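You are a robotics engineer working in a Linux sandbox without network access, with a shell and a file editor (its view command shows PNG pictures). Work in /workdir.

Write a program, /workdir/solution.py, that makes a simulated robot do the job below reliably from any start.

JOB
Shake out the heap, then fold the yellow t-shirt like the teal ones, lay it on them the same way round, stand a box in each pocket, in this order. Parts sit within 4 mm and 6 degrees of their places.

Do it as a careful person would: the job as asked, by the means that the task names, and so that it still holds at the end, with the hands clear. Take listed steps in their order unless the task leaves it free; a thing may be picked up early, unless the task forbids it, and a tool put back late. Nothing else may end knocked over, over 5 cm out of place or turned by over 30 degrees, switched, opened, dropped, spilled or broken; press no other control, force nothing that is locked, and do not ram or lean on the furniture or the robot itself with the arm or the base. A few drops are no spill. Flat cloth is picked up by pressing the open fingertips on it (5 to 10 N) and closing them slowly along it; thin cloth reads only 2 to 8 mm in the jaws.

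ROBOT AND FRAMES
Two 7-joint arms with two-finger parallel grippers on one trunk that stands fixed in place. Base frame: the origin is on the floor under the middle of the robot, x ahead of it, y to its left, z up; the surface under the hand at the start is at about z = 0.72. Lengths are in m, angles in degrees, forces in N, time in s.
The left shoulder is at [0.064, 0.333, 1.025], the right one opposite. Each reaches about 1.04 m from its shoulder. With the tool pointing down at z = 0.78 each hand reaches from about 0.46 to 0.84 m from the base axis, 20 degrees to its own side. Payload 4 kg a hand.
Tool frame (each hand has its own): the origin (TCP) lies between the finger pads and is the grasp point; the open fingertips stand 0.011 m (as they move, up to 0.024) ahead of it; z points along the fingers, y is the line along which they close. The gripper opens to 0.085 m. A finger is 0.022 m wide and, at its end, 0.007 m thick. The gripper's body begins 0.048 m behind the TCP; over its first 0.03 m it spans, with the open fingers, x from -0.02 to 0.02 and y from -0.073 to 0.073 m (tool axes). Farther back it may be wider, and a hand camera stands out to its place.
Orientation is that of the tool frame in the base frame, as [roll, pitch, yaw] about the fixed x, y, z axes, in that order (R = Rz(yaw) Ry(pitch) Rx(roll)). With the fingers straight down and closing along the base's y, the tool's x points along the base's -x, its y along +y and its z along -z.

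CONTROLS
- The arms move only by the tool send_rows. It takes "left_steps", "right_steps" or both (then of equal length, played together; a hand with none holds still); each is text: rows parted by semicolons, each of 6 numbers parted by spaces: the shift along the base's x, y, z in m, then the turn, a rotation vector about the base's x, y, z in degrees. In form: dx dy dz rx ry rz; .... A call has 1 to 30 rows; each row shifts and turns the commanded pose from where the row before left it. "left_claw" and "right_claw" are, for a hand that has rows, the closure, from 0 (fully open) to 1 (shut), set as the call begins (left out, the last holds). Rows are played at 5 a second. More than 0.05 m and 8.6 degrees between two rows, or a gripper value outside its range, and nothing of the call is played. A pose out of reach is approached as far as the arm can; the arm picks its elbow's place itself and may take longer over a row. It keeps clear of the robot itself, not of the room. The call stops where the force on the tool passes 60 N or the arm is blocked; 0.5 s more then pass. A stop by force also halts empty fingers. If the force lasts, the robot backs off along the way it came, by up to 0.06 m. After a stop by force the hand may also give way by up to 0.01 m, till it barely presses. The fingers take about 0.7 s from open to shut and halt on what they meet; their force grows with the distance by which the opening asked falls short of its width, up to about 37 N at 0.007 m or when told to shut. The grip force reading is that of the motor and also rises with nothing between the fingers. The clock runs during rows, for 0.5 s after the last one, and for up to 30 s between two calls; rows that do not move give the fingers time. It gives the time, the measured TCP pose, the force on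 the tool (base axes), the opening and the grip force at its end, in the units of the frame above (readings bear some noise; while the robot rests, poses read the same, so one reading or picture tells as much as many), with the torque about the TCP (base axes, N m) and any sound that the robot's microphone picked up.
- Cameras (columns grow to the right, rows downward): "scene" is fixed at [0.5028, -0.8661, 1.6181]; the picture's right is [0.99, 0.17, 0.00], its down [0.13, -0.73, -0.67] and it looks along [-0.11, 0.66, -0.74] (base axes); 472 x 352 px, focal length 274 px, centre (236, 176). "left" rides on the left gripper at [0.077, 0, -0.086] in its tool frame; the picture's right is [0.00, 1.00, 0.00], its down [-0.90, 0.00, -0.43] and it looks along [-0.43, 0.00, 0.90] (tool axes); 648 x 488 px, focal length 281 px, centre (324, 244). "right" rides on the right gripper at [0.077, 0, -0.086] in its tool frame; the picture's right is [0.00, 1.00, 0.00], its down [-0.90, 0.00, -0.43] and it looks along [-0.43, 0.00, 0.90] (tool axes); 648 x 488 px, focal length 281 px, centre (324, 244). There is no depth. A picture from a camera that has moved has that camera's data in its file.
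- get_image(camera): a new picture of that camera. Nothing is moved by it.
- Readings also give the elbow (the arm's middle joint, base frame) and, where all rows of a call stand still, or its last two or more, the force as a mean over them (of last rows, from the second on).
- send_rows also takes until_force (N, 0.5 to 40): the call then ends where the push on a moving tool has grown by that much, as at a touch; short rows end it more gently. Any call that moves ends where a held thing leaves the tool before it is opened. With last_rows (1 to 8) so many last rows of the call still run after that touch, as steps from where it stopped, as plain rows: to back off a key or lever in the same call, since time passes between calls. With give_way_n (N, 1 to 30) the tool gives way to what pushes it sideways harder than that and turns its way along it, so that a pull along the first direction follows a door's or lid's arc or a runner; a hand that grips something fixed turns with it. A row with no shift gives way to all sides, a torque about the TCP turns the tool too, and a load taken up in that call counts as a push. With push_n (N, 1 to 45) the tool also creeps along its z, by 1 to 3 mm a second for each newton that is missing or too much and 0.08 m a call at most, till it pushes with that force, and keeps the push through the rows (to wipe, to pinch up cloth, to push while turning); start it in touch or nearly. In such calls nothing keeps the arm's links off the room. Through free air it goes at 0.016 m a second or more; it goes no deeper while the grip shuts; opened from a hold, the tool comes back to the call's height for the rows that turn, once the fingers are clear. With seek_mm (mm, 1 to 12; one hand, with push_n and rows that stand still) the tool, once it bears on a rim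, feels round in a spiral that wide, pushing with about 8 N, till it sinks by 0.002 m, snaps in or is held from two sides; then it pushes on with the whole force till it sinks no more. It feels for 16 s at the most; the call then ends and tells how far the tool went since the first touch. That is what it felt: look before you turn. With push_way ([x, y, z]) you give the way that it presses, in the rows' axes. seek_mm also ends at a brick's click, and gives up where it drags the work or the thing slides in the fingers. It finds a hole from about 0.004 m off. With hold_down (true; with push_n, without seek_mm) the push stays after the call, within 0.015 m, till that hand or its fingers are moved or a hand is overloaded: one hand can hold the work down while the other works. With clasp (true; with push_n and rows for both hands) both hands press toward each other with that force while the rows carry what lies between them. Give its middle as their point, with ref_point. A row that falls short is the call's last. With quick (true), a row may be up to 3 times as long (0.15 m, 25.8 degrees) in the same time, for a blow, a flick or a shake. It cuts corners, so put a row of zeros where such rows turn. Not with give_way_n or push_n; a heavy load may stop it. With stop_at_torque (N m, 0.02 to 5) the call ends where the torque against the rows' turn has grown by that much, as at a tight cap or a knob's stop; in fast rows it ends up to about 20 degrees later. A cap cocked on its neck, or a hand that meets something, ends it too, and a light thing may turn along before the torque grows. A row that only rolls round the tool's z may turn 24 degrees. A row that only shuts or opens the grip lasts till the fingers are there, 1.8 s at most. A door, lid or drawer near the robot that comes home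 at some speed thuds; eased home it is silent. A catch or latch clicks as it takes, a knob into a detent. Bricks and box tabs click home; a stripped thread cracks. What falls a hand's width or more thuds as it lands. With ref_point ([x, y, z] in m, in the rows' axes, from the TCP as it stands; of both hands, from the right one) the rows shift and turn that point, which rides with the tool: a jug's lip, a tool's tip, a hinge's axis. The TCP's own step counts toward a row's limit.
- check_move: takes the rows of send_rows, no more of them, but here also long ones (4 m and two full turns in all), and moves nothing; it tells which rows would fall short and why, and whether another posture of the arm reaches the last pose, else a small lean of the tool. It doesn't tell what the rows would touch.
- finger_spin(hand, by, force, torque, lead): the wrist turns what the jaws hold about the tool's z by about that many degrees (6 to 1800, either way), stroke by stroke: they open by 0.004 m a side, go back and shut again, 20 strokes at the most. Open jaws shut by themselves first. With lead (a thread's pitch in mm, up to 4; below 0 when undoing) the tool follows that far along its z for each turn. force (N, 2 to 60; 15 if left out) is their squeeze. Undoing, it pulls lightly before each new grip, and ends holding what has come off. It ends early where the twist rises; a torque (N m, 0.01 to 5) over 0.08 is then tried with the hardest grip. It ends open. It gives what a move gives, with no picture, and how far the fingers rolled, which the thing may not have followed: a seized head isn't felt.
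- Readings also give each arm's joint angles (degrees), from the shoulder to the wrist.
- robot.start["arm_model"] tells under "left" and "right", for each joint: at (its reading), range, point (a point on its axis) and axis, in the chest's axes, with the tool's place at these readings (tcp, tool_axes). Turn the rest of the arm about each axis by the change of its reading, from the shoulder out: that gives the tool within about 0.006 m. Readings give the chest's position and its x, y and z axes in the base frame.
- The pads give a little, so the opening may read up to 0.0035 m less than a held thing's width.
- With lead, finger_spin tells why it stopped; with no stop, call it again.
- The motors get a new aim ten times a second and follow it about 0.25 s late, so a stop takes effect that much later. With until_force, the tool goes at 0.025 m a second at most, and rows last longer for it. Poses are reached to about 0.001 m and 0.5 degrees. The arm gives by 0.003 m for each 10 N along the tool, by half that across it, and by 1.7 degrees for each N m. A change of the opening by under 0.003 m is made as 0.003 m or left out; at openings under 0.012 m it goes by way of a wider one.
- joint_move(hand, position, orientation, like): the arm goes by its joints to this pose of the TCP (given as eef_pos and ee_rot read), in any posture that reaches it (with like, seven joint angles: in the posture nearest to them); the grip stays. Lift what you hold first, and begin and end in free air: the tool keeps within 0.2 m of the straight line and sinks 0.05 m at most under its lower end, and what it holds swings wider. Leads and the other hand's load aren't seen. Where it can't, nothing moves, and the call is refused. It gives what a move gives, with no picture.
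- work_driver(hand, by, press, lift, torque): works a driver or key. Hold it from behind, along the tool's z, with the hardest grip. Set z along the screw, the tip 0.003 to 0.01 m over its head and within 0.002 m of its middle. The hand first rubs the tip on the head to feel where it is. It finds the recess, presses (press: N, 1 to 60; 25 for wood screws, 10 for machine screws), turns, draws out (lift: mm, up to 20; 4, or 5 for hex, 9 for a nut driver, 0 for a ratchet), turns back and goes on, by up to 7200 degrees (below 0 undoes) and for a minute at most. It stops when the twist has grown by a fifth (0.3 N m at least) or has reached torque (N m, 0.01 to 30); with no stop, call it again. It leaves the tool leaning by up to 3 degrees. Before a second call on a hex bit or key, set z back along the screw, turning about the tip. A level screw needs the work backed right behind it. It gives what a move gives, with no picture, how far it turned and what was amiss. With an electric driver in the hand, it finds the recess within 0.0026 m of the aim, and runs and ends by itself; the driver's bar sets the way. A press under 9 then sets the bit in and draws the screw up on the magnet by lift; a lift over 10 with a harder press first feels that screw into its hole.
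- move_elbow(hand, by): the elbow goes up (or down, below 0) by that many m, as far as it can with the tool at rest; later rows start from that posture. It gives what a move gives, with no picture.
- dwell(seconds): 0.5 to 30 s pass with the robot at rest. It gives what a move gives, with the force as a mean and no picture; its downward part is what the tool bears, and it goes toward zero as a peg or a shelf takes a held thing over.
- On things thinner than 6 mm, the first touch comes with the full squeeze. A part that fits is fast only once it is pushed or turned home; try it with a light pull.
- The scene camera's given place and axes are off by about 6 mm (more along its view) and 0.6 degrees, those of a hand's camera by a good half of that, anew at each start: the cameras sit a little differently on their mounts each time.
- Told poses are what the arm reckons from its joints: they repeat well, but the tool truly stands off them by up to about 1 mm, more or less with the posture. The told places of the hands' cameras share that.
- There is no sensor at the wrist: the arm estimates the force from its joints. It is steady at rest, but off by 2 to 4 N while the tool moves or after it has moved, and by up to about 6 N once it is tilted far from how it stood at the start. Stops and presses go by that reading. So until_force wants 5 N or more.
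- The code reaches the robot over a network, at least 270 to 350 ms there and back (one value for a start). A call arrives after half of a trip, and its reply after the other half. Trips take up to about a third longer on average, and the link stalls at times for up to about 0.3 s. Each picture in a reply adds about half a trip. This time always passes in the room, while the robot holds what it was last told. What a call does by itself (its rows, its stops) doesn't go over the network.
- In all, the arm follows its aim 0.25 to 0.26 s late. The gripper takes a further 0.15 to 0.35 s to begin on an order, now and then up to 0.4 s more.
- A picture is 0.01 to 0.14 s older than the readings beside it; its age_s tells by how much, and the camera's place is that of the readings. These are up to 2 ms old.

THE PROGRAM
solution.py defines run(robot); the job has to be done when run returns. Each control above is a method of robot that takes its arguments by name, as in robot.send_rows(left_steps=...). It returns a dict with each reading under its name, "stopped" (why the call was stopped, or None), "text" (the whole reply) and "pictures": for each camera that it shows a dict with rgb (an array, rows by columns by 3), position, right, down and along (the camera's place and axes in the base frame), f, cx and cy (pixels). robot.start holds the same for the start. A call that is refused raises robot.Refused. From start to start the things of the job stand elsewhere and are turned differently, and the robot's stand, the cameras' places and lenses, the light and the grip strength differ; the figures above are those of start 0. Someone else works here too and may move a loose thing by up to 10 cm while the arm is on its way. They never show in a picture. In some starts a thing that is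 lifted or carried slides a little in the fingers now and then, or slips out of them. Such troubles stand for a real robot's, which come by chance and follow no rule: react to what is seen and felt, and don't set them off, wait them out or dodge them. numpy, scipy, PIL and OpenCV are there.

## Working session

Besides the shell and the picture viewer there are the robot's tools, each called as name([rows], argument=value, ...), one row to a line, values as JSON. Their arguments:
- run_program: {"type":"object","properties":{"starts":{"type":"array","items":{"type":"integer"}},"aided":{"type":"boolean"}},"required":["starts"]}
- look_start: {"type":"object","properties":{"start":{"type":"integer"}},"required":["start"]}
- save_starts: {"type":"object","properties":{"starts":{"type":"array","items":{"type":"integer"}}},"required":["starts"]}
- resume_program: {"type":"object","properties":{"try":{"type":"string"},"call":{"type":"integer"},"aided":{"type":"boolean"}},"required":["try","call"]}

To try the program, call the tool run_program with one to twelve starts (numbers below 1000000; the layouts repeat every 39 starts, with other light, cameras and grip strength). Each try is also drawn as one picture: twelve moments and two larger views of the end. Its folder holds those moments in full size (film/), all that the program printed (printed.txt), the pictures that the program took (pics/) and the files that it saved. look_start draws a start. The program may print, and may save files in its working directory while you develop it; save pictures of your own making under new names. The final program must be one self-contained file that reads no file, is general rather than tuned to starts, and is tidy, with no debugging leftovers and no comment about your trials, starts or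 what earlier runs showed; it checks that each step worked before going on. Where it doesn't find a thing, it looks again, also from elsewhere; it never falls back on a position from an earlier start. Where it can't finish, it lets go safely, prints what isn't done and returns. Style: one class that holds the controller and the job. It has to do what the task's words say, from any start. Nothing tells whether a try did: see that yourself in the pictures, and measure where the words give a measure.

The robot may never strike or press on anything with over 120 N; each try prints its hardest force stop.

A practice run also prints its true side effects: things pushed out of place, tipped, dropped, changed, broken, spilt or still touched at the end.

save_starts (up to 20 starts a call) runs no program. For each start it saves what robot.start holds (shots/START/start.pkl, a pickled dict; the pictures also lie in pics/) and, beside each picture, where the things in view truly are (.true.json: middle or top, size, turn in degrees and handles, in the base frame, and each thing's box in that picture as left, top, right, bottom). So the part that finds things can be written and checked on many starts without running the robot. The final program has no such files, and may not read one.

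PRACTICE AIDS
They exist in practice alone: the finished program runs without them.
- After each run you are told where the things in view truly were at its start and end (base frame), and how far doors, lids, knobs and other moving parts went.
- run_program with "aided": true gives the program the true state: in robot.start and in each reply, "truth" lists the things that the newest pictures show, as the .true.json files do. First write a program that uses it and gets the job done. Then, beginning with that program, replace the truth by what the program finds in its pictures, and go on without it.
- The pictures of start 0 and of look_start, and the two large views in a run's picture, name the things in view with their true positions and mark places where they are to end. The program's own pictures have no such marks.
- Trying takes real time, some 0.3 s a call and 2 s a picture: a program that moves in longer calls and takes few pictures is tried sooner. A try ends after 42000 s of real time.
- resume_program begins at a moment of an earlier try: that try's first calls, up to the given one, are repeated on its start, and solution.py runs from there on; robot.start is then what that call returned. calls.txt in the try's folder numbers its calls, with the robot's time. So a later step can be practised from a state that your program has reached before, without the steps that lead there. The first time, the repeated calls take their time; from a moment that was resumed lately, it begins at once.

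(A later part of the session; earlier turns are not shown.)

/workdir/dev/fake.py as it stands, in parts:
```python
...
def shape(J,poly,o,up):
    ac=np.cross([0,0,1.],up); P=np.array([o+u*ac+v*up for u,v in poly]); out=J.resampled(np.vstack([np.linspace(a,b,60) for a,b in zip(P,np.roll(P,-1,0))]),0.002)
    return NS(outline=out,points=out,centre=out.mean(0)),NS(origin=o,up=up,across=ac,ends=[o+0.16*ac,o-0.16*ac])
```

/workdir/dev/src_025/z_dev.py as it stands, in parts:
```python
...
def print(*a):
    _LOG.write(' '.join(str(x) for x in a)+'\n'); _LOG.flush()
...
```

```bash
cd /workdir/runs; for s in 14 6 7 26 2 11; do echo "== $s"; grep -v -E " pic |press|pinched|stretch|hanging|drawn" 025_start$s/log.txt | cut -c1-200 | sed 's/| [lr] .*//' ; done
```

```text
== 14
#4 t=16 pile [ 0.568 -0.328  0.766] 0.0 0.212 0.172
#8 t=24 state [] area=0.028 up=None 
#18 t=55 state ['drag'] area=0.051 up=None 
#31 t=89 state ['drag', 'ends'] area=0.102 up=False neck=0.0011 miss=[0.007 0.01 ] w=0.319 skew=0.03 cover=0.740 reach=-0.258 0.241
#39 t=112 state ['drag', 'ends', 'shoulders'] area=0.139 up=False neck=0.0011 miss=[0.006 0.009] w=0.317 skew=0.03 cover=0.997 reach=-0.245 0.234
#39 t=112 flat lack=0.002 bent=-0.013
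#39 t=112 v -0.002 0.426 u+ [157, 159, 160, 160, 159, 158, 228, 232, 175] u- [157, 158, 157, 156, 157, 157, 230, 235, 158]
reset right [-63.  14. -77.  98.  19.  64. -18.]
#48 t=136 v -0.006 0.425 u+ [97, 100, 100, 102, 101, 101, 100, 99, 97] u- [150, 150, 149, 146, 147, 149, 221, 230, 153]
reset left [ -70.    4. -117.   88.   20.   79.  -48.]
#57 t=164 v 0.004 0.431 u+ [91, 95, 94, 96, 95, 93, 93, 92, 90] u- [78, 78, 79, 77, 77, 76, 76, 75, 73]
#61 t=180 half 
#65 t=188 v -0.043 0.188 u+ [60, 78, 77, 74, 73] u- [101, 106, 107, 105, 104]
#65 t=188 packet [0.432 0.138 0.723] -180 L=0.232 W=0.184 filled=0.92 print=0.162
#67 t=195 spin [0.7, 0.9, 6.2]
  #69 !! [] stopped in row 3 (left hand): the held thing left the tool; the commanded pose is now the  [18, 45, -38, 90, 31, 56, 55] [27, 2, 28, 100, -1, 61, 1]
a move was stopped: stopped in row 3 (left hand): the held thing left the tool; the commanded pose is now the measured one
#72 t=211 state [] area=0.039 up=None 
#83 t=251 state ['drag'] area=0.044 up=None 
#96 t=290 state ['drag', 'ends'] area=0.059 up=None 
reset right [ 58.   2.  61. 101.  -3.  62.   3.]
#108 t=333 state ['drag'] area=0.043 up=None 
#121 t=367 state ['drag', 'ends'] area=0.068 up=None 
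#136 t=404 state ['drag', 'ends', 'ends'] area=0.092 up=None miss=[0.008 0.01 ] w=0.304 skew=0.05 cover=0.692 reach=-0.215 0.208
#148 t=435 state ['drag', 'ends', 'ends', 'hem'] area=0.132 up=False neck=0.0032 miss=[0.002 0.002] w=0.301 skew=0.00 cover=0.992 reach=-0.197 0.189
#152 t=449 spread 
#156 t=455 state ['drag', 'ends', 'ends', 'hem', 'sleeves'] area=0.129 up=False neck=0.0024 miss=[0.001 0.003] w=0.298 skew=0.02 cover=0.949 reach=-0.216 0.217
#156 t=455 flat lack=0.027 bent=-0.048
#164 t=477 state ['drag', 'ends', 'ends', 'hem', 'sleeves', 'shoulders'] area=0.135 up=False neck=0.0012 miss=[0.001 0.004] w=0.298 skew=0.01 cover=0.987 reach=-0.220 0.217
#164 t=477 flat lack=0.009 bent=-0.028
#164 t=477 v -0.005 0.420 u+ [154, 152, 155, 157, 159, 202, 224, 219, 173] u- [155, 151, 149, 146, 150, 182, 211, 204, 167]
#172 t=500 v -0.010 0.418 u+ [96, 98, 98, 101, 101, 101, 101, 101, 98] u- [149, 147, 143, 140, 142, 144, 204, 201, 165]
reset left [ -71.    4. -119.   88.   20.   79.  -48.]
#181 t=532 v 0.000 0.429 u+ [86, 90, 90, 92, 92, 93, 93, 91, 89] u- [86, 85, 84, 81, 79, 78, 76, 80, 80]
#185 t=551 half 
reset left [-35.  -7. -70.  88.   7.  77. -36.]
#190 t=563 v -0.034 0.194 u+ [57, 79, 79, 78, 76] u- [106, 111, 108, 103, 101]
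#190 t=563 packet [0.446 0.133 0.723] -175 L=0.226 W=0.190 filled=0.89 print=0.147
#192 t=570 spin [-0.4, 1.2, 5.4]
  #194 !! [] stopped in row 3 (left hand): the held thing left the tool; the commanded pose is now the  [66, 45, 43, 93, -35, 56, -66] [17, 3, 18, 100, -2, 62, 2]
a move was stopped: stopped in row 3 (left hand): the held thing left the tool; the commanded pose is now the measured one
not done: the shirt and the boxes (the shirt could not be folded and laid neatly)
#197 t=583 end
== 6
#4 t=17 pile [ 0.462 -0.375  0.766] 0.1 0.212 0.174
#8 t=24 state [] area=0.028 up=None 
#18 t=56 state ['drag'] area=0.052 up=None 
#31 t=91 state ['drag', 'ends'] area=0.065 up=None 
#44 t=128 state ['drag', 'ends', 'ends'] area=0.069 up=None 
#55 t=166 state ['drag'] area=0.044 up=None 
#68 t=203 state ['drag', 'ends'] area=0.074 up=None 
#81 t=241 state ['drag', 'ends', 'ends'] area=0.096 up=None miss=[0.003 0.014] w=0.307 skew=0.00 cover=0.708 reach=-0.230 0.235
#93 t=274 state ['drag', 'ends', 'ends', 'hem'] area=0.130 up=True neck=0.0017 miss=[0.003 0.006] w=0.307 skew=0.02 cover=0.965 reach=-0.204 0.193
reset left [ 23.  18.  65.  89. -17.  84.  19.]
  #99 !! ['right hand out of reach, approached as far as the arm can']  [-39, 13, -18, 88, 4, 80, -4] [175, -72, 91, 68, 73, 95, 66]
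  #101 !! ['right hand out of reach, approached as far as the arm can']  [-39, 13, -18, 88, 4, 80, -4] [175, -42, 97, 66, 43, 103, 67]
  #103 !! ['right hand out of reach, approached as far as the arm can']  [-39, 13, -18, 88, 4, 80, -4] [176, -45, 92, 65, 47, 106, 63]
reset left [-27. -13. -69.  88.   3.  80. -44.]
#106 t=314 state ['drag'] area=0.030 up=None 
reset right [126.  15. 154. 113. -15.  66.  32.]
#120 t=362 state ['drag', 'ends'] area=0.043 up=None 
#131 t=396 state ['drag'] area=0.043 up=None 
not done: the shirt and the boxes (the shirt would not lie flat)
#144 t=437 end
== 7
#4 t=17 pile [ 0.515 -0.377  0.766] 0.1 0.218 0.178
#8 t=25 state [] area=0.028 up=None 
#18 t=54 state ['drag'] area=0.055 up=None 
#31 t=93 state ['drag', 'ends'] area=0.103 up=False neck=0.0016 miss=[0.008 0.01 ] w=0.312 skew=0.01 cover=0.768 reach=-0.245 0.222
#39 t=118 state ['drag', 'ends', 'shoulders'] area=0.130 up=False neck=0.0038 miss=[0.007 0.01 ] w=0.311 skew=0.01 cover=0.943 reach=-0.235 0.225
#39 t=118 flat lack=0.031 bent=0.001
#47 t=144 state ['drag', 'ends', 'shoulders', 'shoulders'] area=0.126 up=False neck=0.0031 miss=[0.006 0.009] w=0.310 skew=0.02 cover=0.907 reach=-0.222 0.228
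#47 t=144 flat lack=0.048 bent=0.018
  #52 !! [] stopped in row 7 (left hand): the held thing left the tool; the commanded pose is now the  [6, -19, -6, 92, -8, 94, -102] [51, -5, 9, 82, -6, 93, -133]
the cloth slipped from the fingers
#59 t=178 state ['drag', 'ends', 'shoulders', 'shoulders', 'hem', 'failed'] area=0.023 up=None 
#69 t=210 state ['drag'] area=0.030 up=None 
#82 t=248 state ['drag', 'ends'] area=0.035 up=None 
#92 t=276 state ['drag'] area=0.053 up=None 
#105 t=315 state ['drag', 'ends'] area=0.070 up=True neck=0.0011 
#118 t=349 state ['drag', 'ends', 'ends'] area=0.089 up=None miss=[0.022 0.005] w=0.309 skew=0.04 cover=0.641 reach=-0.256 0.239
not done: the shirt and the boxes (the shirt would not lie flat)
reset right [ 64. -13.  61. 108.  14.  63.  -7.]
#131 t=391 end
== 26
#4 t=18 pile [ 0.566 -0.381  0.766] 0.8 0.214 0.176
#8 t=26 state [] area=0.029 up=None 
#18 t=55 state ['drag'] area=0.059 up=False neck=0.0039 
#31 t=90 state ['drag', 'ends'] area=0.100 up=False neck=0.0011 miss=[0.003 0.009] w=0.315 skew=0.00 cover=0.724 reach=-0.255 0.242
#39 t=113 state ['drag', 'ends', 'shoulders'] area=0.138 up=False neck=0.0022 miss=[0.003 0.009] w=0.316 skew=0.00 cover=0.985 reach=-0.236 0.240
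#39 t=113 flat lack=0.010 bent=0.035
#39 t=113 v -0.004 0.421 u+ [159, 157, 154, 153, 152, 151, 221, 220, 158] u- [158, 160, 162, 164, 164, 202, 229, 247, 168]
#47 t=135 v -0.008 0.420 u+ [87, 93, 95, 97, 97, 97, 99, 99, 97] u- [156, 158, 158, 160, 158, 200, 230, 244, 160]
  #53 !! ['left hand out of reach, approached as far as the arm can']  [-30, 54, -61, 130, 19, 4, -32] [54, 71, -9, 30, 48, 85, -56]
reset left [-10.   9. -72.  83.  28.  83. -62.]
#56 t=162 v -0.007 0.426 u+ [89, 94, 95, 95, 92, 91, 90, 89, 86] u- [86, 89, 92, 95, 97, 96, 99, 102, 101]
#60 t=176 half 
#64 t=184 v -0.035 0.196 u+ [88, 89, 90, 91, 90] u- [99, 107, 109, 106, 103]
#64 t=184 packet [0.424 0.092 0.723] 180 L=0.229 W=0.202 filled=0.92 print=0.153
#66 t=190 spin [-0.4, 0.1, 9.4]
#70 t=202 packet [ 0.44  -0.002  0.723] 6 L=0.226 W=0.202 filled=0.93 print=0.150
#72 t=204 pile [ 0.566 -0.38   0.766] 1.1 0.215 0.176
#77 t=224 laid 
#81 t=233 on pile [-15.  26.   2.  15.] turn 4 L=0.233 W=0.206 filled=0.85
the shirt does not lie neatly on the pile
#88 t=252 state [] area=0.051 up=None 
#100 t=289 state ['drag'] area=0.049 up=None 
#113 t=329 state ['drag', 'ends'] area=0.050 up=None 
#123 t=358 state ['drag'] area=0.046 up=None 
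#136 t=398 state ['drag', 'ends'] area=0.051 up=None 
#146 t=427 state ['drag'] area=0.040 up=None 
#159 t=461 state ['drag', 'ends'] area=0.053 up=None 
#170 t=495 state ['drag'] area=0.047 up=None 
#183 t=530 state ['drag', 'ends'] area=0.048 up=None 
#194 t=566 state ['drag'] area=0.038 up=None 
#209 t=610 state ['drag', 'ends'] area=0.089 up=True neck=0.0019 
not done: the shirt and the boxes (the shirt would not lie flat)
#222 t=646 end
== 2
#4 t=17 pile [ 0.517 -0.087  0.766] 0.0 0.211 0.186
#8 t=26 state [] area=0.029 up=None 
#18 t=57 state ['drag'] area=0.046 up=None 
#31 t=94 state ['drag', 'ends'] area=0.091 up=None miss=[0.012 0.011] w=0.315 skew=0.00 cover=0.648 reach=-0.247 0.222
#43 t=128 state ['drag', 'ends', 'hem'] area=0.128 up=False neck=0.0042 miss=[0.    0.003] w=0.309 skew=0.03 cover=0.962 reach=-0.196 0.191
#47 t=140 spread 
#51 t=147 state ['drag', 'ends', 'hem', 'sleeves'] area=0.131 up=False neck=0.0010 miss=[0.001 0.01 ] w=0.310 skew=0.07 cover=0.959 reach=-0.215 0.196
#55 t=163 spread 
#59 t=170 state ['drag', 'ends', 'hem', 'sleeves', 'sleeves'] area=0.133 up=False neck=0.0010 miss=[0.001 0.007] w=0.309 skew=0.03 cover=0.955 reach=-0.220 0.209
#63 t=184 spread 
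#67 t=192 state ['drag', 'ends', 'hem', 'sleeves', 'sleeves', 'sleeves'] area=0.129 up=False neck=0.0008 miss=[0.002 0.006] w=0.311 skew=0.03 cover=0.932 reach=-0.217 0.233
#67 t=192 flat lack=0.031 bent=0.014
#75 t=218 state ['drag', 'ends', 'hem', 'sleeves', 'sleeves', 'sleeves', 'shoulders'] area=0.138 up=False neck=0.0013 miss=[0.001 0.006] w=0.308 skew=0.03 cover=0.990 reach=-0.219 0.239
#75 t=218 flat lack=0.009 bent=0.011
#75 t=218 v -0.004 0.420 u+ [156, 154, 153, 153, 154, 155, 220, 235, 179] u- [159, 155, 157, 157, 157, 201, 222, 215, 175]
#83 t=244 v -0.025 0.405 u+ [71, 68, 76, 84, 89, 92, 95, 98, 97] u- [170, 164, 159, 156, 151, 148, 205, 220, 184]
  #90 !! ['left hand out of reach, approached as far as the arm can']  [-66, 57, -76, 128, 22, 28, -23] [53, 62, -22, 42, 56, 64, -74]
reset left [-66.  57. -76. 128.  22.  28. -23.]
  #92 !! ['left hand out of reach, approached as far as the arm can']  [-71, 46, -83, 127, 18, 34, -26] [53, 62, -22, 42, 56, 64, -74]
reset right [ 53.  62. -22.  42.  56.  64. -74.]
reset left [-111.   28. -161.  104.   26.   88.  -49.]
#99 t=286 v -0.008 0.425 u+ [103, 107, 99, 102, 102, 100, 96, 93, 89] u- [85, 88, 90, 90, 90, 90, 91, 93, 91]
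#103 t=302 half 
#107 t=310 v -0.014 0.191 u+ [97, 106, 94, 93] u- [107, 114, 113, 115]
#107 t=310 packet [0.441 0.284 0.723] -174 L=0.206 W=0.222 filled=0.88 print=0.151
the shirt is not folded neatly
#110 t=318 state [] area=0.040 up=None 
#121 t=354 state ['drag'] area=0.035 up=None 
#134 t=389 state ['drag', 'ends'] area=0.043 up=None 
reset left [104. -45. 114.  56.  41. 100. -23.]
reset right [102.  21.  85.  95. -17.  68. -16.]
#147 t=441 state ['drag'] area=0.054 up=None 
#160 t=475 state ['drag', 'ends'] area=0.072 up=None 
#173 t=514 state ['drag', 'ends', 'ends'] area=0.085 up=None 
#184 t=546 state ['drag'] area=0.060 up=None 
#197 t=584 state ['drag', 'ends'] area=0.077 up=False neck=0.0012 
#210 t=618 state ['drag', 'ends', 'ends'] area=0.084 up=None 
reset left [-23.  43.  65.  56. -39. 101.  23.]
reset right [ 99.  16.  75.  95.  -9.  66. -24.]
#223 t=664 state ['drag'] area=0.059 up=True neck=0.0011 
#236 t=703 state ['drag', 'ends'] area=0.072 up=None 
not done: the shirt and the boxes (the shirt would not lie flat)
#249 t=741 end
== 11
#4 t=17 pile [ 0.66  -0.229  0.766] 0.6 0.217 0.180
#8 t=24 state [] area=0.028 up=None 
#18 t=58 state ['drag'] area=0.056 up=False neck=0.0019 
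#31 t=94 state ['drag', 'ends'] area=0.078 up=None 
#44 t=129 state ['drag', 'ends', 'ends'] area=0.079 up=None 
#55 t=165 state ['drag'] area=0.048 up=None 
#68 t=200 state ['drag', 'ends'] area=0.091 up=False neck=0.0010 
#81 t=234 state ['drag', 'ends', 'ends'] area=0.086 up=None 
#91 t=268 state ['drag'] area=0.046 up=None 
#104 t=303 state ['drag', 'ends'] area=0.059 up=None 
#114 t=333 state ['drag'] area=0.048 up=None 
#127 t=366 state ['drag', 'ends'] area=0.049 up=None 
not done: the shirt and the boxes (the shirt would not lie flat)
#137 t=397 end
```

```bash
cd /workdir/runs; for s in 21 27 32 24 25 31; do echo "== $s"; grep -v -E " pic |press|pinched|stretch|hanging|drawn" 025_start$s/log.txt | cut -c1-180 | sed 's/| [lr] .*//' ; done; cat ../dev/seq.py
```

```text
== 21
#4 t=15 pile [ 0.507 -0.573  0.766] 1.3 0.211 0.174
#8 t=23 state [] area=0.028 up=None 
#18 t=53 state ['drag'] area=0.059 up=True neck=0.0054 
#31 t=92 state ['drag', 'ends'] area=0.096 up=None miss=[0.004 0.009] w=0.309 skew=0.01 cover=0.688 reach=-0.251 0.244
#43 t=130 state ['drag', 'ends', 'hem'] area=0.135 up=False neck=0.0008 miss=[0.001 0.006] w=0.313 skew=0.06 cover=0.997 reach=-0.194 0.199
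#47 t=144 spread 
#51 t=151 state ['drag', 'ends', 'hem', 'sleeves'] area=0.128 up=False neck=0.0018 miss=[0.002 0.004] w=0.310 skew=0.03 cover=0.942 reach=-0.202 0.215
#55 t=166 spread 
#59 t=174 state ['drag', 'ends', 'hem', 'sleeves', 'sleeves'] area=0.125 up=False neck=0.0020 miss=[0.002 0.005] w=0.311 skew=0.03 cover=0.904 reach=-0.226 0.223
#59 t=174 flat lack=0.044 bent=-0.021
#69 t=202 state ['drag', 'ends', 'hem', 'sleeves', 'sleeves', 'shoulders'] area=0.136 up=False neck=0.0013 miss=[0.002 0.003] w=0.313 skew=0.01 cover=0.986 reach=-0.224 0.226
#69 t=202 flat lack=0.012 bent=0.004
#69 t=202 v -0.004 0.418 u+ [160, 157, 155, 155, 155, 186, 224, 206, 162] u- [156, 156, 156, 156, 156, 195, 222, 215, 167]
reset right [-98.  23. -78.  93.  17.  68.  19.]
#80 t=232 v -0.008 0.415 u+ [92, 92, 93, 92, 92, 90, 86, 82, 78] u- [149, 149, 151, 151, 149, 193, 224, 214, 161]
#90 t=260 v 0.002 0.426 u+ [93, 94, 96, 98, 99, 99, 96, 94, 91] u- [83, 83, 84, 82, 81, 77, 78, 81, 81]
  #91 !! ['left hand out of reach, approached as far as the arm can']  [43, 63, -93, 1, 97, 116, -82] [-5, 26, 5, 85, 3, 65, -43]
  #95 !! ['left hand out of reach, approached as far as the arm can']  [43, 62, -94, 2, 98, 116, -82] [-3, 29, 6, 80, 2, 69, -50]
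  #99 !! ['left hand out of reach, approached as far as the arm can']  [42, 61, -94, 3, 98, 117, -82] [-1, 32, 7, 77, 1, 71, -56]
the fingers did not catch the cloth
reset left [ 42.  37. -68.  52.  59. 108. -85.]
#107 t=298 state [] area=0.073 up=False neck=0.0052 
#117 t=326 state ['drag'] area=0.047 up=None 
#130 t=363 state ['drag', 'ends'] area=0.077 up=None 
#143 t=400 state ['drag', 'ends', 'ends'] area=0.074 up=None 
#153 t=428 state ['drag'] area=0.053 up=None 
#166 t=460 state ['drag', 'ends'] area=0.056 up=None 
#177 t=497 state ['drag'] area=0.041 up=None 
#190 t=534 state ['drag', 'ends'] area=0.086 up=False neck=0.0027 
#203 t=572 state ['drag', 'ends', 'ends'] area=0.081 up=None 
#213 t=603 state ['drag'] area=0.055 up=None 
#226 t=639 state ['drag', 'ends'] area=0.082 up=None miss=[0.01  0.007] w=0.309 skew=0.01 cover=0.607 reach=-0.240 0.246
not done: the shirt and the boxes (the shirt would not lie flat)
reset right [101.  -8. 141.  96.  -6.  66.  43.]
#239 t=686 end
== 27
#4 t=17 pile [ 0.562 -0.275  0.766] 0.6 0.213 0.176
#8 t=24 state [] area=0.029 up=None 
#18 t=58 state ['drag'] area=0.059 up=None 
#31 t=94 state ['drag', 'ends'] area=0.084 up=None 
#44 t=130 state ['drag', 'ends', 'ends'] area=0.091 up=None 
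#55 t=164 state ['drag'] area=0.056 up=None 
#68 t=200 state ['drag', 'ends'] area=0.100 up=False neck=0.0008 
#81 t=236 state ['drag', 'ends', 'ends'] area=0.085 up=None 
#92 t=275 state ['drag'] area=0.056 up=None 
#107 t=315 state ['drag', 'ends'] area=0.110 up=None miss=[0.003 0.009] w=0.322 skew=0.06 cover=0.745 reach=-0.256 0.230
#119 t=351 state ['drag', 'ends', 'hem'] area=0.135 up=False neck=0.0012 miss=[0.002 0.005] w=0.319 skew=0.07 cover=0.979 reach=-0.203 0.198
#123 t=361 spread 
#127 t=369 state ['drag', 'ends', 'hem', 'sleeves'] area=0.135 up=False neck=0.0010 miss=[0.001 0.005] w=0.318 skew=0.06 cover=0.952 reach=-0.204 0.230
#131 t=380 spread 
not done: the shirt and the boxes (the shirt would not lie flat)
reset left [  4.  27.  65.  80. -24.  88.  23.]
#136 t=393 end
== 32
#4 t=17 pile [ 0.612 -0.183  0.766] 0.0 0.216 0.182
#8 t=25 state [] area=0.029 up=None 
#18 t=54 state ['drag'] area=0.048 up=None 
#31 t=88 state ['drag', 'ends'] area=0.102 up=False neck=0.0012 miss=[0.006 0.014] w=0.311 skew=0.00 cover=0.736 reach=-0.249 0.242
#39 t=112 state ['drag', 'ends', 'shoulders'] area=0.144 up=False neck=0.0009 miss=[0.005 0.014] w=0.313 skew=0.00 cover=0.999 reach=-0.242 0.239
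#39 t=112 flat lack=-0.005 bent=0.004
#39 t=112 v -0.002 0.434 u+ [156, 157, 157, 157, 158, 160, 226, 237, 189, 88] u- [152, 158, 158, 160, 161, 161, 223, 243, 198, 87]
  #40 !! [] stopped in row 15 (left hand): the arm was blocked (arm near the other arm); the commanded [-20, 60, -30, 52, 26, 73, -3] [64, 64, -14, 44, 39, 63, -71]
a move was stopped: stopped in row 15 (left hand): the arm was blocked (arm near the other arm); the commanded pose is now the measured one
#43 t=125 state [] area=0.144 up=False neck=0.0010 miss=[0.005 0.014] w=0.314 skew=0.00 cover=1.000 reach=-0.242 0.238
#53 t=156 state ['drag'] area=0.050 up=None 
#66 t=189 state ['drag', 'ends'] area=0.088 up=False neck=0.0021 
#74 t=210 state ['drag', 'ends', 'shoulders'] area=0.091 up=False neck=0.0021 miss=[0.006 0.008] w=0.315 skew=0.01 cover=0.644 reach=-0.248 0.249
  #80 !! ['right hand out of reach, approached as far as the arm can']  [-6, 82, -21, 30, 32, 28, -80] [30, 98, 32, 14, 37, -5, -4]
#84 t=238 state ['drag', 'ends', 'shoulders', 'shoulders'] area=0.088 up=False neck=0.0019 
reset left [ -79.   14. -118.   91.   26.   78.  -39.]
#95 t=273 state ['drag'] area=0.046 up=None 
#108 t=310 state ['drag', 'ends'] area=0.044 up=None 
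#118 t=339 state ['drag'] area=0.044 up=None 
#131 t=373 state ['drag', 'ends'] area=0.078 up=None 
#144 t=410 state ['drag', 'ends', 'ends'] area=0.099 up=None miss=[0.003 0.003] w=0.321 skew=0.02 cover=0.694 reach=-0.245 0.242
#156 t=447 state ['drag', 'ends', 'ends', 'hem'] area=0.136 up=False neck=0.0021 miss=[0.002 0.005] w=0.321 skew=0.02 cover=0.992 reach=-0.198 0.197
#160 t=457 spread 
not done: the shirt and the boxes (the shirt would not lie flat)
#164 t=468 end
== 24
#4 t=17 pile [ 0.614 -0.374  0.766] 0.4 0.216 0.175
#8 t=24 state [] area=0.028 up=None 
#18 t=56 state ['drag'] area=0.048 up=None 
#31 t=94 state ['drag', 'ends'] area=0.075 up=None 
#44 t=133 state ['drag', 'ends', 'ends'] area=0.083 up=None 
#55 t=171 state ['drag'] area=0.054 up=None 
#68 t=207 state ['drag', 'ends'] area=0.071 up=None 
#81 t=242 state ['drag', 'ends', 'ends'] area=0.085 up=None 
#92 t=276 state ['drag'] area=0.065 up=None 
#105 t=314 state ['drag', 'ends'] area=0.076 up=None 
#118 t=351 state ['drag', 'ends', 'ends'] area=0.091 up=None miss=[0.002 0.004] w=0.320 skew=0.03 cover=0.662 reach=-0.236 0.205
#130 t=388 state ['drag', 'ends', 'ends', 'hem'] area=0.130 up=False neck=0.0009 miss=[0.002 0.003] w=0.313 skew=0.08 cover=0.957 reach=-0.183 0.200
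#134 t=403 spread 
not done: the shirt and the boxes (the shirt would not lie flat)
#138 t=413 end
== 25
#4 t=17 pile [ 0.557 -0.329  0.766] 0.0 0.214 0.174
#8 t=24 state [] area=0.030 up=None 
#18 t=57 state ['drag'] area=0.063 up=None 
#31 t=91 state ['drag', 'ends'] area=0.112 up=False neck=0.0019 miss=[0.006 0.008] w=0.331 skew=0.00 cover=0.805 reach=-0.240 0.262
#39 t=114 state ['drag', 'ends', 'shoulders'] area=0.151 up=False neck=0.0012 miss=[0.006 0.008] w=0.331 skew=0.00 cover=1.000 reach=-0.244 0.249
#39 t=114 flat lack=-0.014 bent=0.007
#39 t=114 v -0.001 0.442 u+ [164, 165, 163, 161, 162, 162, 224, 246, 197, 104] u- [165, 165, 164, 164, 163, 162, 222, 246, 201, 115]
reset right [-71.  14. -84. 100.  19.  64. -18.]
#48 t=137 v -0.006 0.437 u+ [94, 98, 99, 99, 102, 102, 103, 103, 103, 98] u- [163, 163, 160, 158, 156, 153, 217, 239, 189, 103]
reset left [ -72.    4. -121.   88.   20.   80.  -49.]
#57 t=161 v -0.007 0.436 u+ [90, 93, 93, 92, 92, 91, 91, 92, 90, 85] u- [93, 98, 102, 105, 105, 104, 104, 105, 103, 102]
#65 t=182 half 
#69 t=190 v -0.010 0.198 u+ [102, 101, 101, 99] u- [109, 111, 110, 108]
#69 t=190 packet [0.402 0.124 0.723] 180 L=0.208 W=0.214 filled=0.95 print=0.179
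the shirt is not folded neatly
#72 t=198 state [] area=0.042 up=None 
#82 t=227 state ['drag'] area=0.041 up=None 
#95 t=268 state ['drag', 'ends'] area=0.052 up=None 
#106 t=306 state ['drag'] area=0.052 up=None 
#119 t=339 state ['drag', 'ends'] area=0.072 up=None 
#132 t=377 state ['drag', 'ends', 'ends'] area=0.076 up=None 
#143 t=410 state ['drag'] area=0.058 up=True neck=0.0018 
#156 t=445 state ['drag', 'ends'] area=0.083 up=False neck=0.0014 
#169 t=480 state ['drag', 'ends', 'ends'] area=0.085 up=None 
reset left [ 12.  21.  62.  86. -18.  84.  20.]
#181 t=522 state ['drag'] area=0.051 up=None 
#194 t=557 state ['drag', 'ends'] area=0.081 up=True neck=0.0013 
not done: the shirt and the boxes (the shirt would not lie flat)
#207 t=594 end
== 31
#4 t=16 pile [ 0.466 -0.374  0.766] 1.1 0.213 0.174
#8 t=24 state [] area=0.029 up=None 
#18 t=58 state ['drag'] area=0.058 up=None 
#31 t=95 state ['drag', 'ends'] area=0.114 up=False neck=0.0016 
#39 t=118 state ['drag', 'ends', 'shoulders'] area=0.144 up=False neck=0.0011 miss=[0.023 0.007] w=0.318 skew=0.01 cover=0.998 reach=-0.245 0.243
#39 t=118 flat lack=-0.001 bent=0.005
#47 t=141 state ['drag', 'ends', 'shoulders', 'shoulders'] area=0.145 up=False neck=0.0014 miss=[0.014 0.009] w=0.321 skew=0.01 cover=0.999 reach=-0.246 0.242
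#47 t=141 flat lack=-0.002 bent=0.008
#47 t=141 v -0.001 0.430 u+ [152, 159, 159, 159, 157, 157, 222, 239, 187] u- [162, 160, 162, 161, 160, 196, 228, 248, 194]
reset right [-102.   28. -122.  110.   30.   71.  -26.]
#56 t=168 v -0.003 0.430 u+ [91, 95, 97, 99, 99, 99, 99, 99, 99] u- [156, 154, 156, 155, 154, 193, 225, 243, 181]
reset left [ -62.    3. -124.   88.   22.   84.  -62.]
#65 t=196 v -0.001 0.434 u+ [86, 91, 91, 91, 90, 89, 90, 88, 89, 85] u- [97, 95, 94, 93, 92, 92, 91, 91, 88, 84]
#69 t=210 half 
reset left [-18.  -8. -67.  88.  10.  80. -50.]
#74 t=222 v -0.031 0.198 u+ [82, 81, 82, 82, 82] u- [86, 115, 114, 109, 104]
#74 t=222 packet [0.371 0.066 0.723] -179 L=0.229 W=0.199 filled=0.91 print=0.140
#76 t=228 spin [0.6, -0.3, 6.5]
  #78 !! [] stopped in row 3 (left hand): the held thing left the tool; the commanded pose is now the  [9, 51, -62, 100, 51, 62, 46] [86, -37, 52, 113, 38, 80, -40]
a move was stopped: stopped in row 3 (left hand): the held thing left the tool; the commanded pose is now the measured one
reset left [-46. -29. -63.  88. -19.  84. -19.]
#82 t=248 state [] area=0.041 up=None 
  #87 !! ['right hand out of reach, approached as far as the arm can']  [0, 13, 32, 89, -7, 81, 8] [175, -50, 94, 75, 51, 96, -108]
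  #88 !! ['right hand out of reach, approached as far as the arm can']  [0, 13, 32, 89, -7, 81, 8] [175, -46, 89, 72, 48, 103, -109]
  #89 !! ['right hand out of reach, approached as far as the arm can']  [0, 13, 32, 89, -7, 81, 8] [175, -43, 95, 64, 45, 105, -101]
  #91 !! ['right hand out of reach, approached as far as the arm can']  [0, 13, 32, 89, -7, 81, 8] [175, -43, 95, 64, 45, 105, -101]
#93 t=273 state ['drag'] area=0.033 up=None 
#106 t=313 state ['drag', 'ends'] area=0.066 up=None 
#119 t=351 state ['drag', 'ends', 'ends'] area=0.092 up=None 
#130 t=386 state ['drag'] area=0.051 up=None 
#143 t=420 state ['drag', 'ends'] area=0.088 up=False neck=0.0025 
#156 t=456 state ['drag', 'ends', 'ends'] area=0.088 up=None 
reset left [-28. -12. -70.  88.   4.  80. -44.]
#167 t=493 state ['drag'] area=0.054 up=None 
#180 t=531 state ['drag', 'ends'] area=0.089 up=None miss=[0.007 0.014] w=0.313 skew=0.02 cover=0.630 reach=-0.257 0.244
#192 t=568 state ['drag', 'ends', 'hem'] area=0.130 up=True neck=0.0011 miss=[0.003 0.007] w=0.314 skew=0.03 cover=0.956 reach=-0.189 0.190
  #197 !! ['right hand out of reach, approached as far as the arm can']  [18, 16, 56, 89, -13, 82, 15] [175, -65, 98, 66, 64, 93, 61]
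  #199 !! ['right hand out of reach, approached as far as the arm can']  [18, 16, 56, 89, -13, 82, 15] [176, -42, 98, 64, 42, 103, 59]
  #201 !! ['right hand out of reach, approached as far as the arm can']  [18, 16, 56, 89, -13, 82, 15] [176, -45, 92, 64, 47, 106, 56]
#203 t=601 state ['drag'] area=0.031 up=None 
not done: the shirt and the boxes (the shirt would not lie flat)
#216 t=638 end
from off import *
# seq.py run starts [first] [count] [res] [cam]
n=sys.argv[1]; S=sys.argv[2].split(','); k0=int(sys.argv[3]) if len(sys.argv)>3 else 1; k=int(sys.argv[4]) if len(sys.argv)>4 else 9
res=float(sys.argv[5]) if len(sys.argv)>5 else 0.003; cam=sys.argv[6] if len(sys.argv)>6 else 'left'
J=mod('a_core.py').Job(NS(start={})); ims=[]
for s in S:
    t=tray(int(s)); r=[]
    fs=sorted(glob.glob(f'../runs/{n}_start{s}/pics/*{cam}.png'))
    for f in (fs[k0:k0+k] if k0>=0 else fs[k0:][:k]):
        p=pic(J,f); sh=J.patch(p,J.is_yellow,np.array([t[0]+0.05,t[1]+0.5,0.722]),0.7)
        c=sh.centre if sh and (sh.area<0.055) else [t[0]+0.05,t[1]+0.44,0.722]
        im,px=canvas(J,p,c,0.31,res); cv2.putText(im,s+' #'+f.split('/')[-1][:3],(2,12),0,0.45,(0,0,200),1); r.append(im)
    ims+=r+[r[0]*0]*(k-len(r))
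grid(ims,k)
```

```bash
cd /workdir/dev; python3 seq.py 025 14,6,7,26,2,11,21,27,32,24,25,31 1 3 0.003; python3 - <<'E'
import cv2,numpy as np
im=cv2.imread('/workdir/dev/a.png'); h=im.shape[0]//3
cv2.imwrite('/workdir/dev/a.png',np.hstack([im[i*h:(i+1)*h] for i in range(3)])); print(im.shape)
E
```

```text
(2484, 621, 3)
```

View /workdir/dev/a.png

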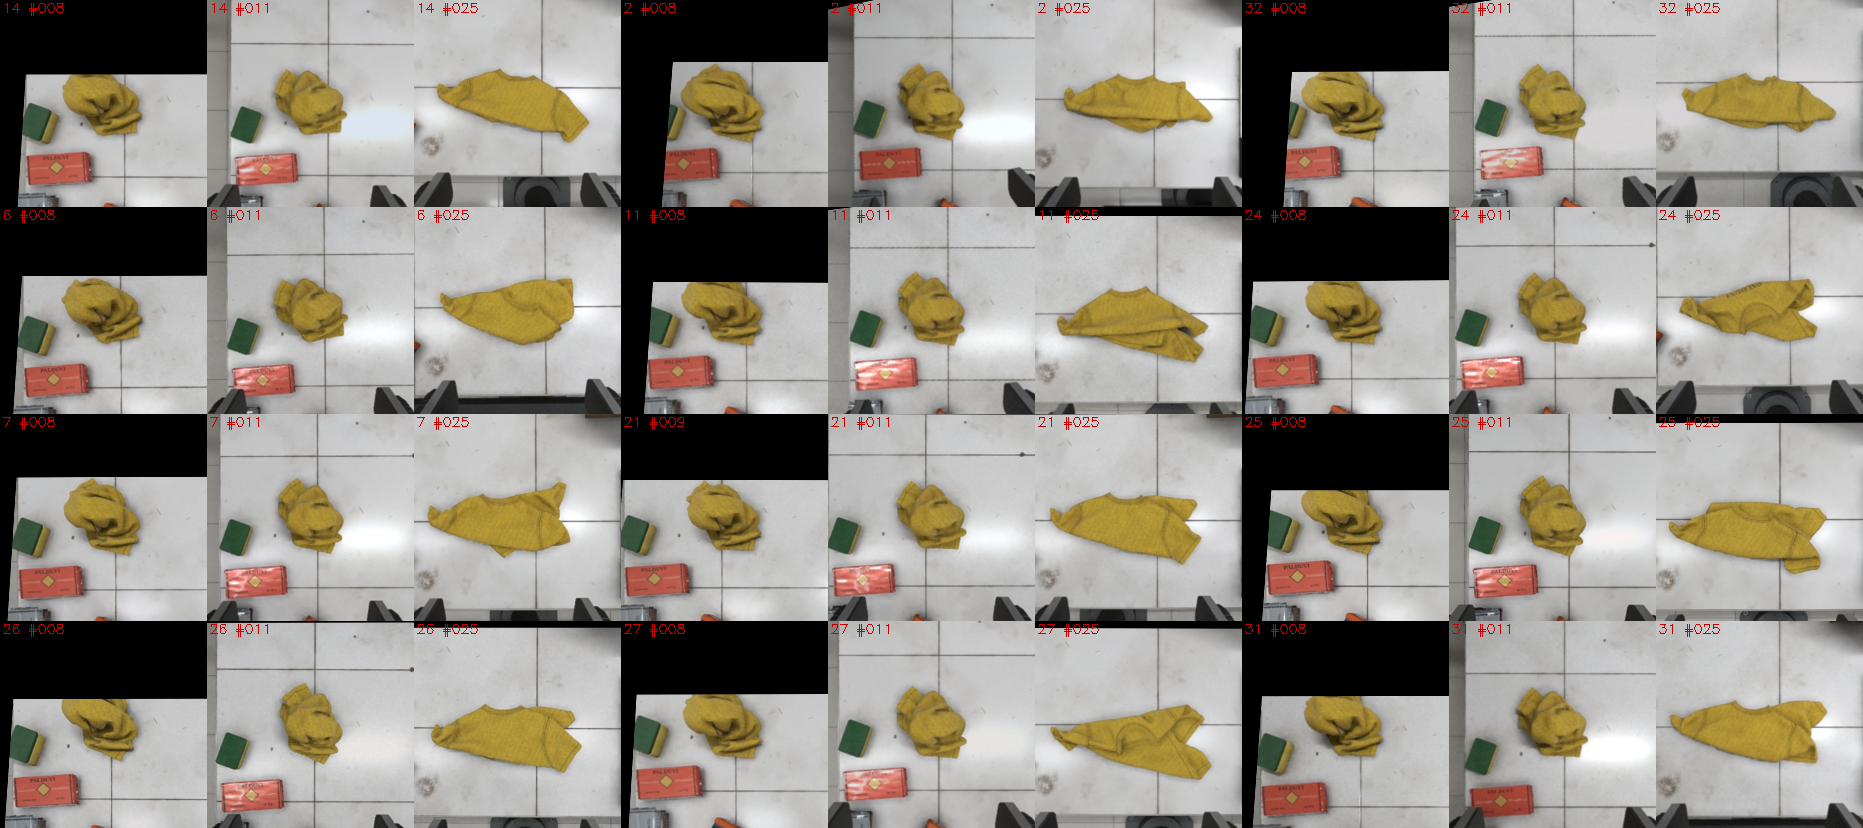

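```bash
cd /workdir/dev; python3 seq.py 025 6,11,24,27,7 3 10 0.0033
```

```text
(no output)
```

View /workdir/dev/a.png

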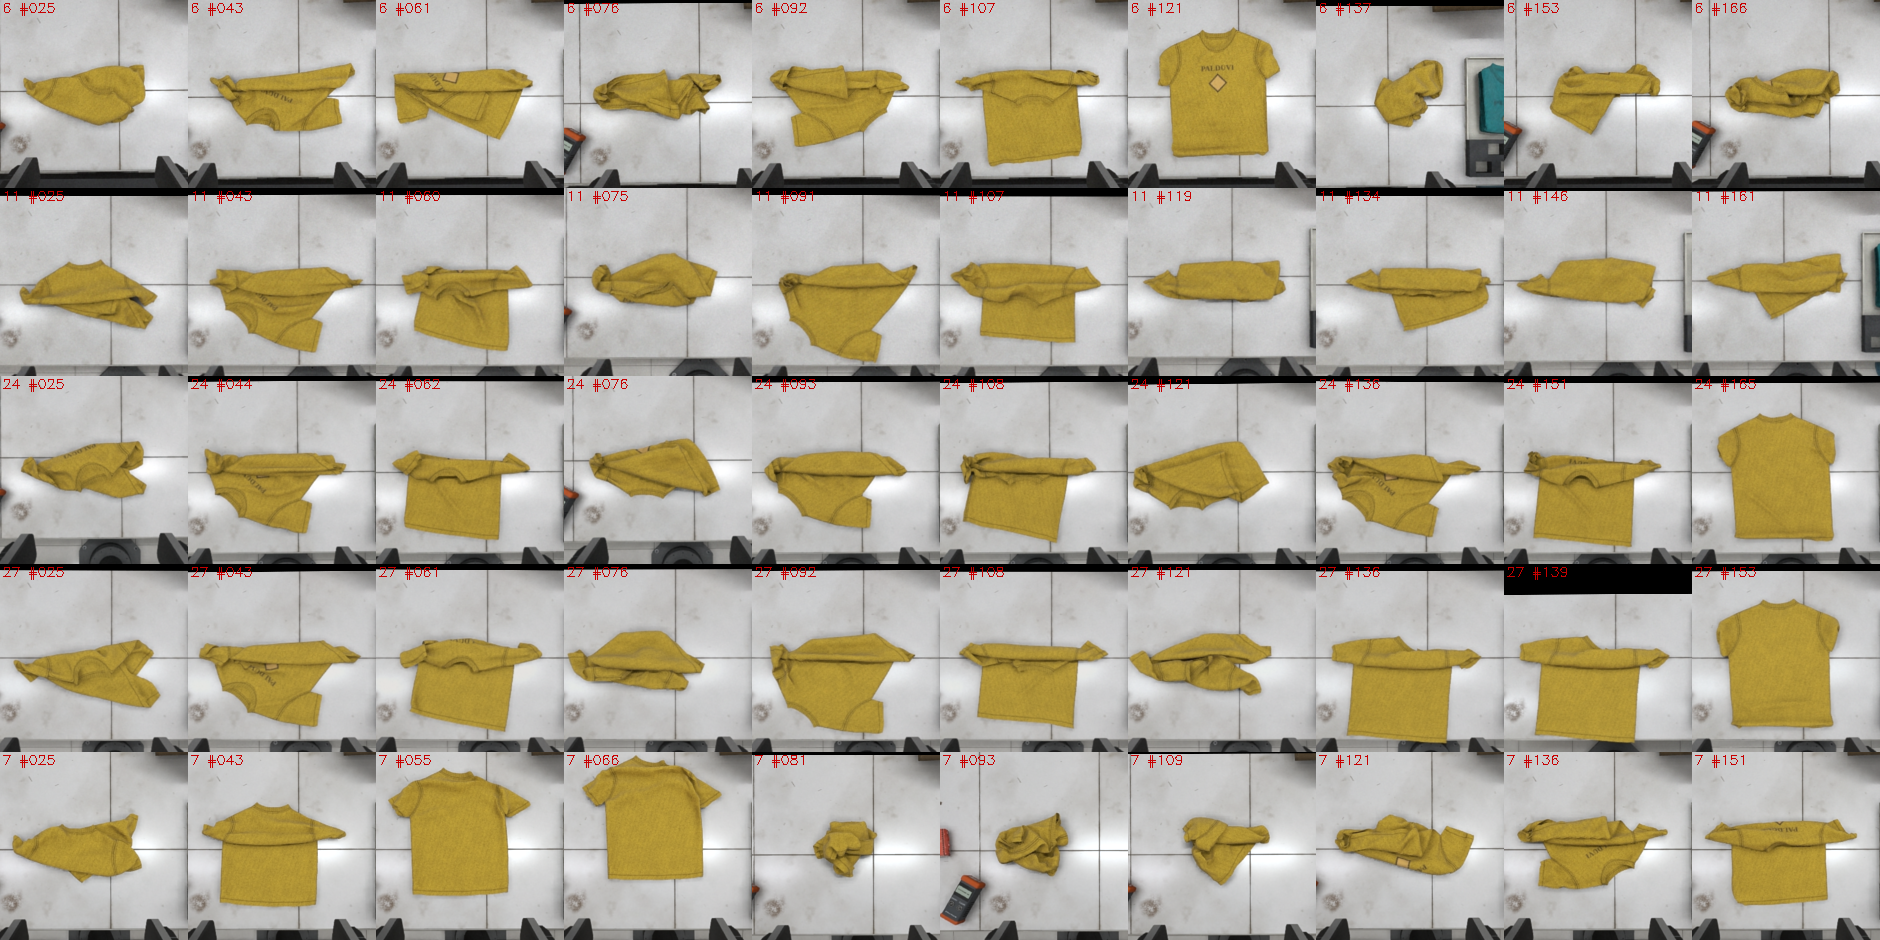

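```bash
cd /workdir/dev; cat fv.py; python3 fv.py 025 14,26,2,25,31,21; for s in 14 26 2 25 31 21 32 7; do echo == $s; grep -B1 -E "flat lack" ../runs/025_start$s/log.txt | grep -c pic; grep -E "open 0\.9|open 1" ../runs/025_start$s/log.txt | cut -c1-150 | head -3; done
```

```text
from off import *
import re
# fv.py run starts : flat, side1, side2, packet, on pile (top), side view
J=mod('a_core.py').Job(NS(start={})); ims=[]; n=190
for s in sys.argv[2].split(','):
    run=f'{sys.argv[1]}_start{s}'; S=shots(run); t=tray(int(s)); L=open(f'../runs/{run}/log.txt').read().split('\n'); r=[]
    ks=[int(l.split()[0][1:]) for l in L if ' u+ ' in l][-4:]
    for k in ks:
        p=pic(J,S[k]); sh=J.patch(p,J.is_yellow,np.array([t[0]+0.05,t[1]+0.45,0.722]),0.7); h=.25 if sh.area>.055 else .16
        r.append(cv2.resize(canvas(J,p,sh.centre,h,h/n)[0],(n,n),interpolation=cv2.INTER_AREA))
    r+=[r[0]*0]*(4-len(r))
    for k in [int(l.split()[0][1:]) for l in L if 'on pile' in l][:2]:
        r.append(cv2.resize(canvas(J,pic(J,S[k]),[t[0]+.057,t[1],.78],.16,.001)[0],(n,n),interpolation=cv2.INTER_AREA))
        p=pic(J,S[min(q for q in S if q>k)]); c=J.project(p,np.array([t[0]+.057,t[1],.78])); r.append(cv2.resize(cv2.getRectSubPix(p.rgb[:,:,::-1].copy(),(250,250),(float(c[0]),float(c[1]))),(n,n),interpolation=cv2.INTER_AREA))
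    cv2.putText(r[0],s,(2,12),0,.45,(0,0,200),1); ims+=r+[r[0]*0]*(8-len(r))
grid(ims,8)
== 14
0
  #39 pic left open 0.96 top 0.737 mid [0.587, 0.128, 0.724] size [0.483 0.328] neck [0.782, 0.13, 0.722]
  #164 pic left open 0.92 top 0.746 mid [0.589, 0.128, 0.724] size [0.387 0.351] neck [0.782, 0.126, 0.722]
== 26
0
  #39 pic left open 0.94 top 0.746 mid [0.576, 0.093, 0.724] size [0.475 0.318] neck [0.767, 0.097, 0.722]
== 2
0
  #59 pic left open 0.9 top 0.748 mid [0.537, 0.325, 0.725] size [0.392 0.355] neck [0.723, 0.339, 0.722]
  #75 pic left open 0.93 top 0.742 mid [0.596, 0.303, 0.724] size [0.442 0.325] neck [0.786, 0.315, 0.722]
== 25
0
  #39 pic left open 0.97 top 0.74 mid [0.541, 0.129, 0.723] size [0.477 0.33 ] neck [0.738, 0.129, 0.722]
== 31
0
  #39 pic left open 0.97 top 0.745 mid [0.488, 0.081, 0.724] size [0.486 0.322] neck [0.681, 0.084, 0.722]
  #47 pic left open 0.97 top 0.743 mid [0.515, 0.08, 0.724] size [0.337 0.309] neck [0.706, 0.081, 0.722]
== 21
0
  #43 pic left open 0.93 top 0.75 mid [0.519, -0.123, 0.725] size [0.366 0.324] neck [0.717, -0.119, 0.722]
  #67 pic left open 0.93 top 0.74 mid [0.62, -0.117, 0.724] size [0.384 0.353] neck [0.813, -0.114, 0.722]
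  #69 pic left open 0.93 top 0.74 mid [0.62, -0.117, 0.724] size [0.384 0.353] neck [0.813, -0.114, 0.722]
== 32
0
  #39 pic left open 0.97 top 0.74 mid [0.639, 0.223, 0.724] size [0.478 0.328] neck [0.835, 0.223, 0.722]
  #43 pic left open 0.97 top 0.74 mid [0.639, 0.223, 0.724] size [0.478 0.328] neck [0.835, 0.223, 0.722]
  #156 pic left open 0.9 top 0.75 mid [0.587, 0.229, 0.725] size [0.378 0.344] neck [0.785, 0.225, 0.722]
== 7
0Traceback (most recent call last):
  File "/workdir/dev/fv.py", line 9, in <module>
    p=pic(J,S[k]); sh=J.patch(p,J.is_yellow,np.array([t[0]+0.05,t[1]+0.45,0.722]),0.7); h=.25 if sh.area>.055 else .16
            ~^^^
KeyError: 99
```

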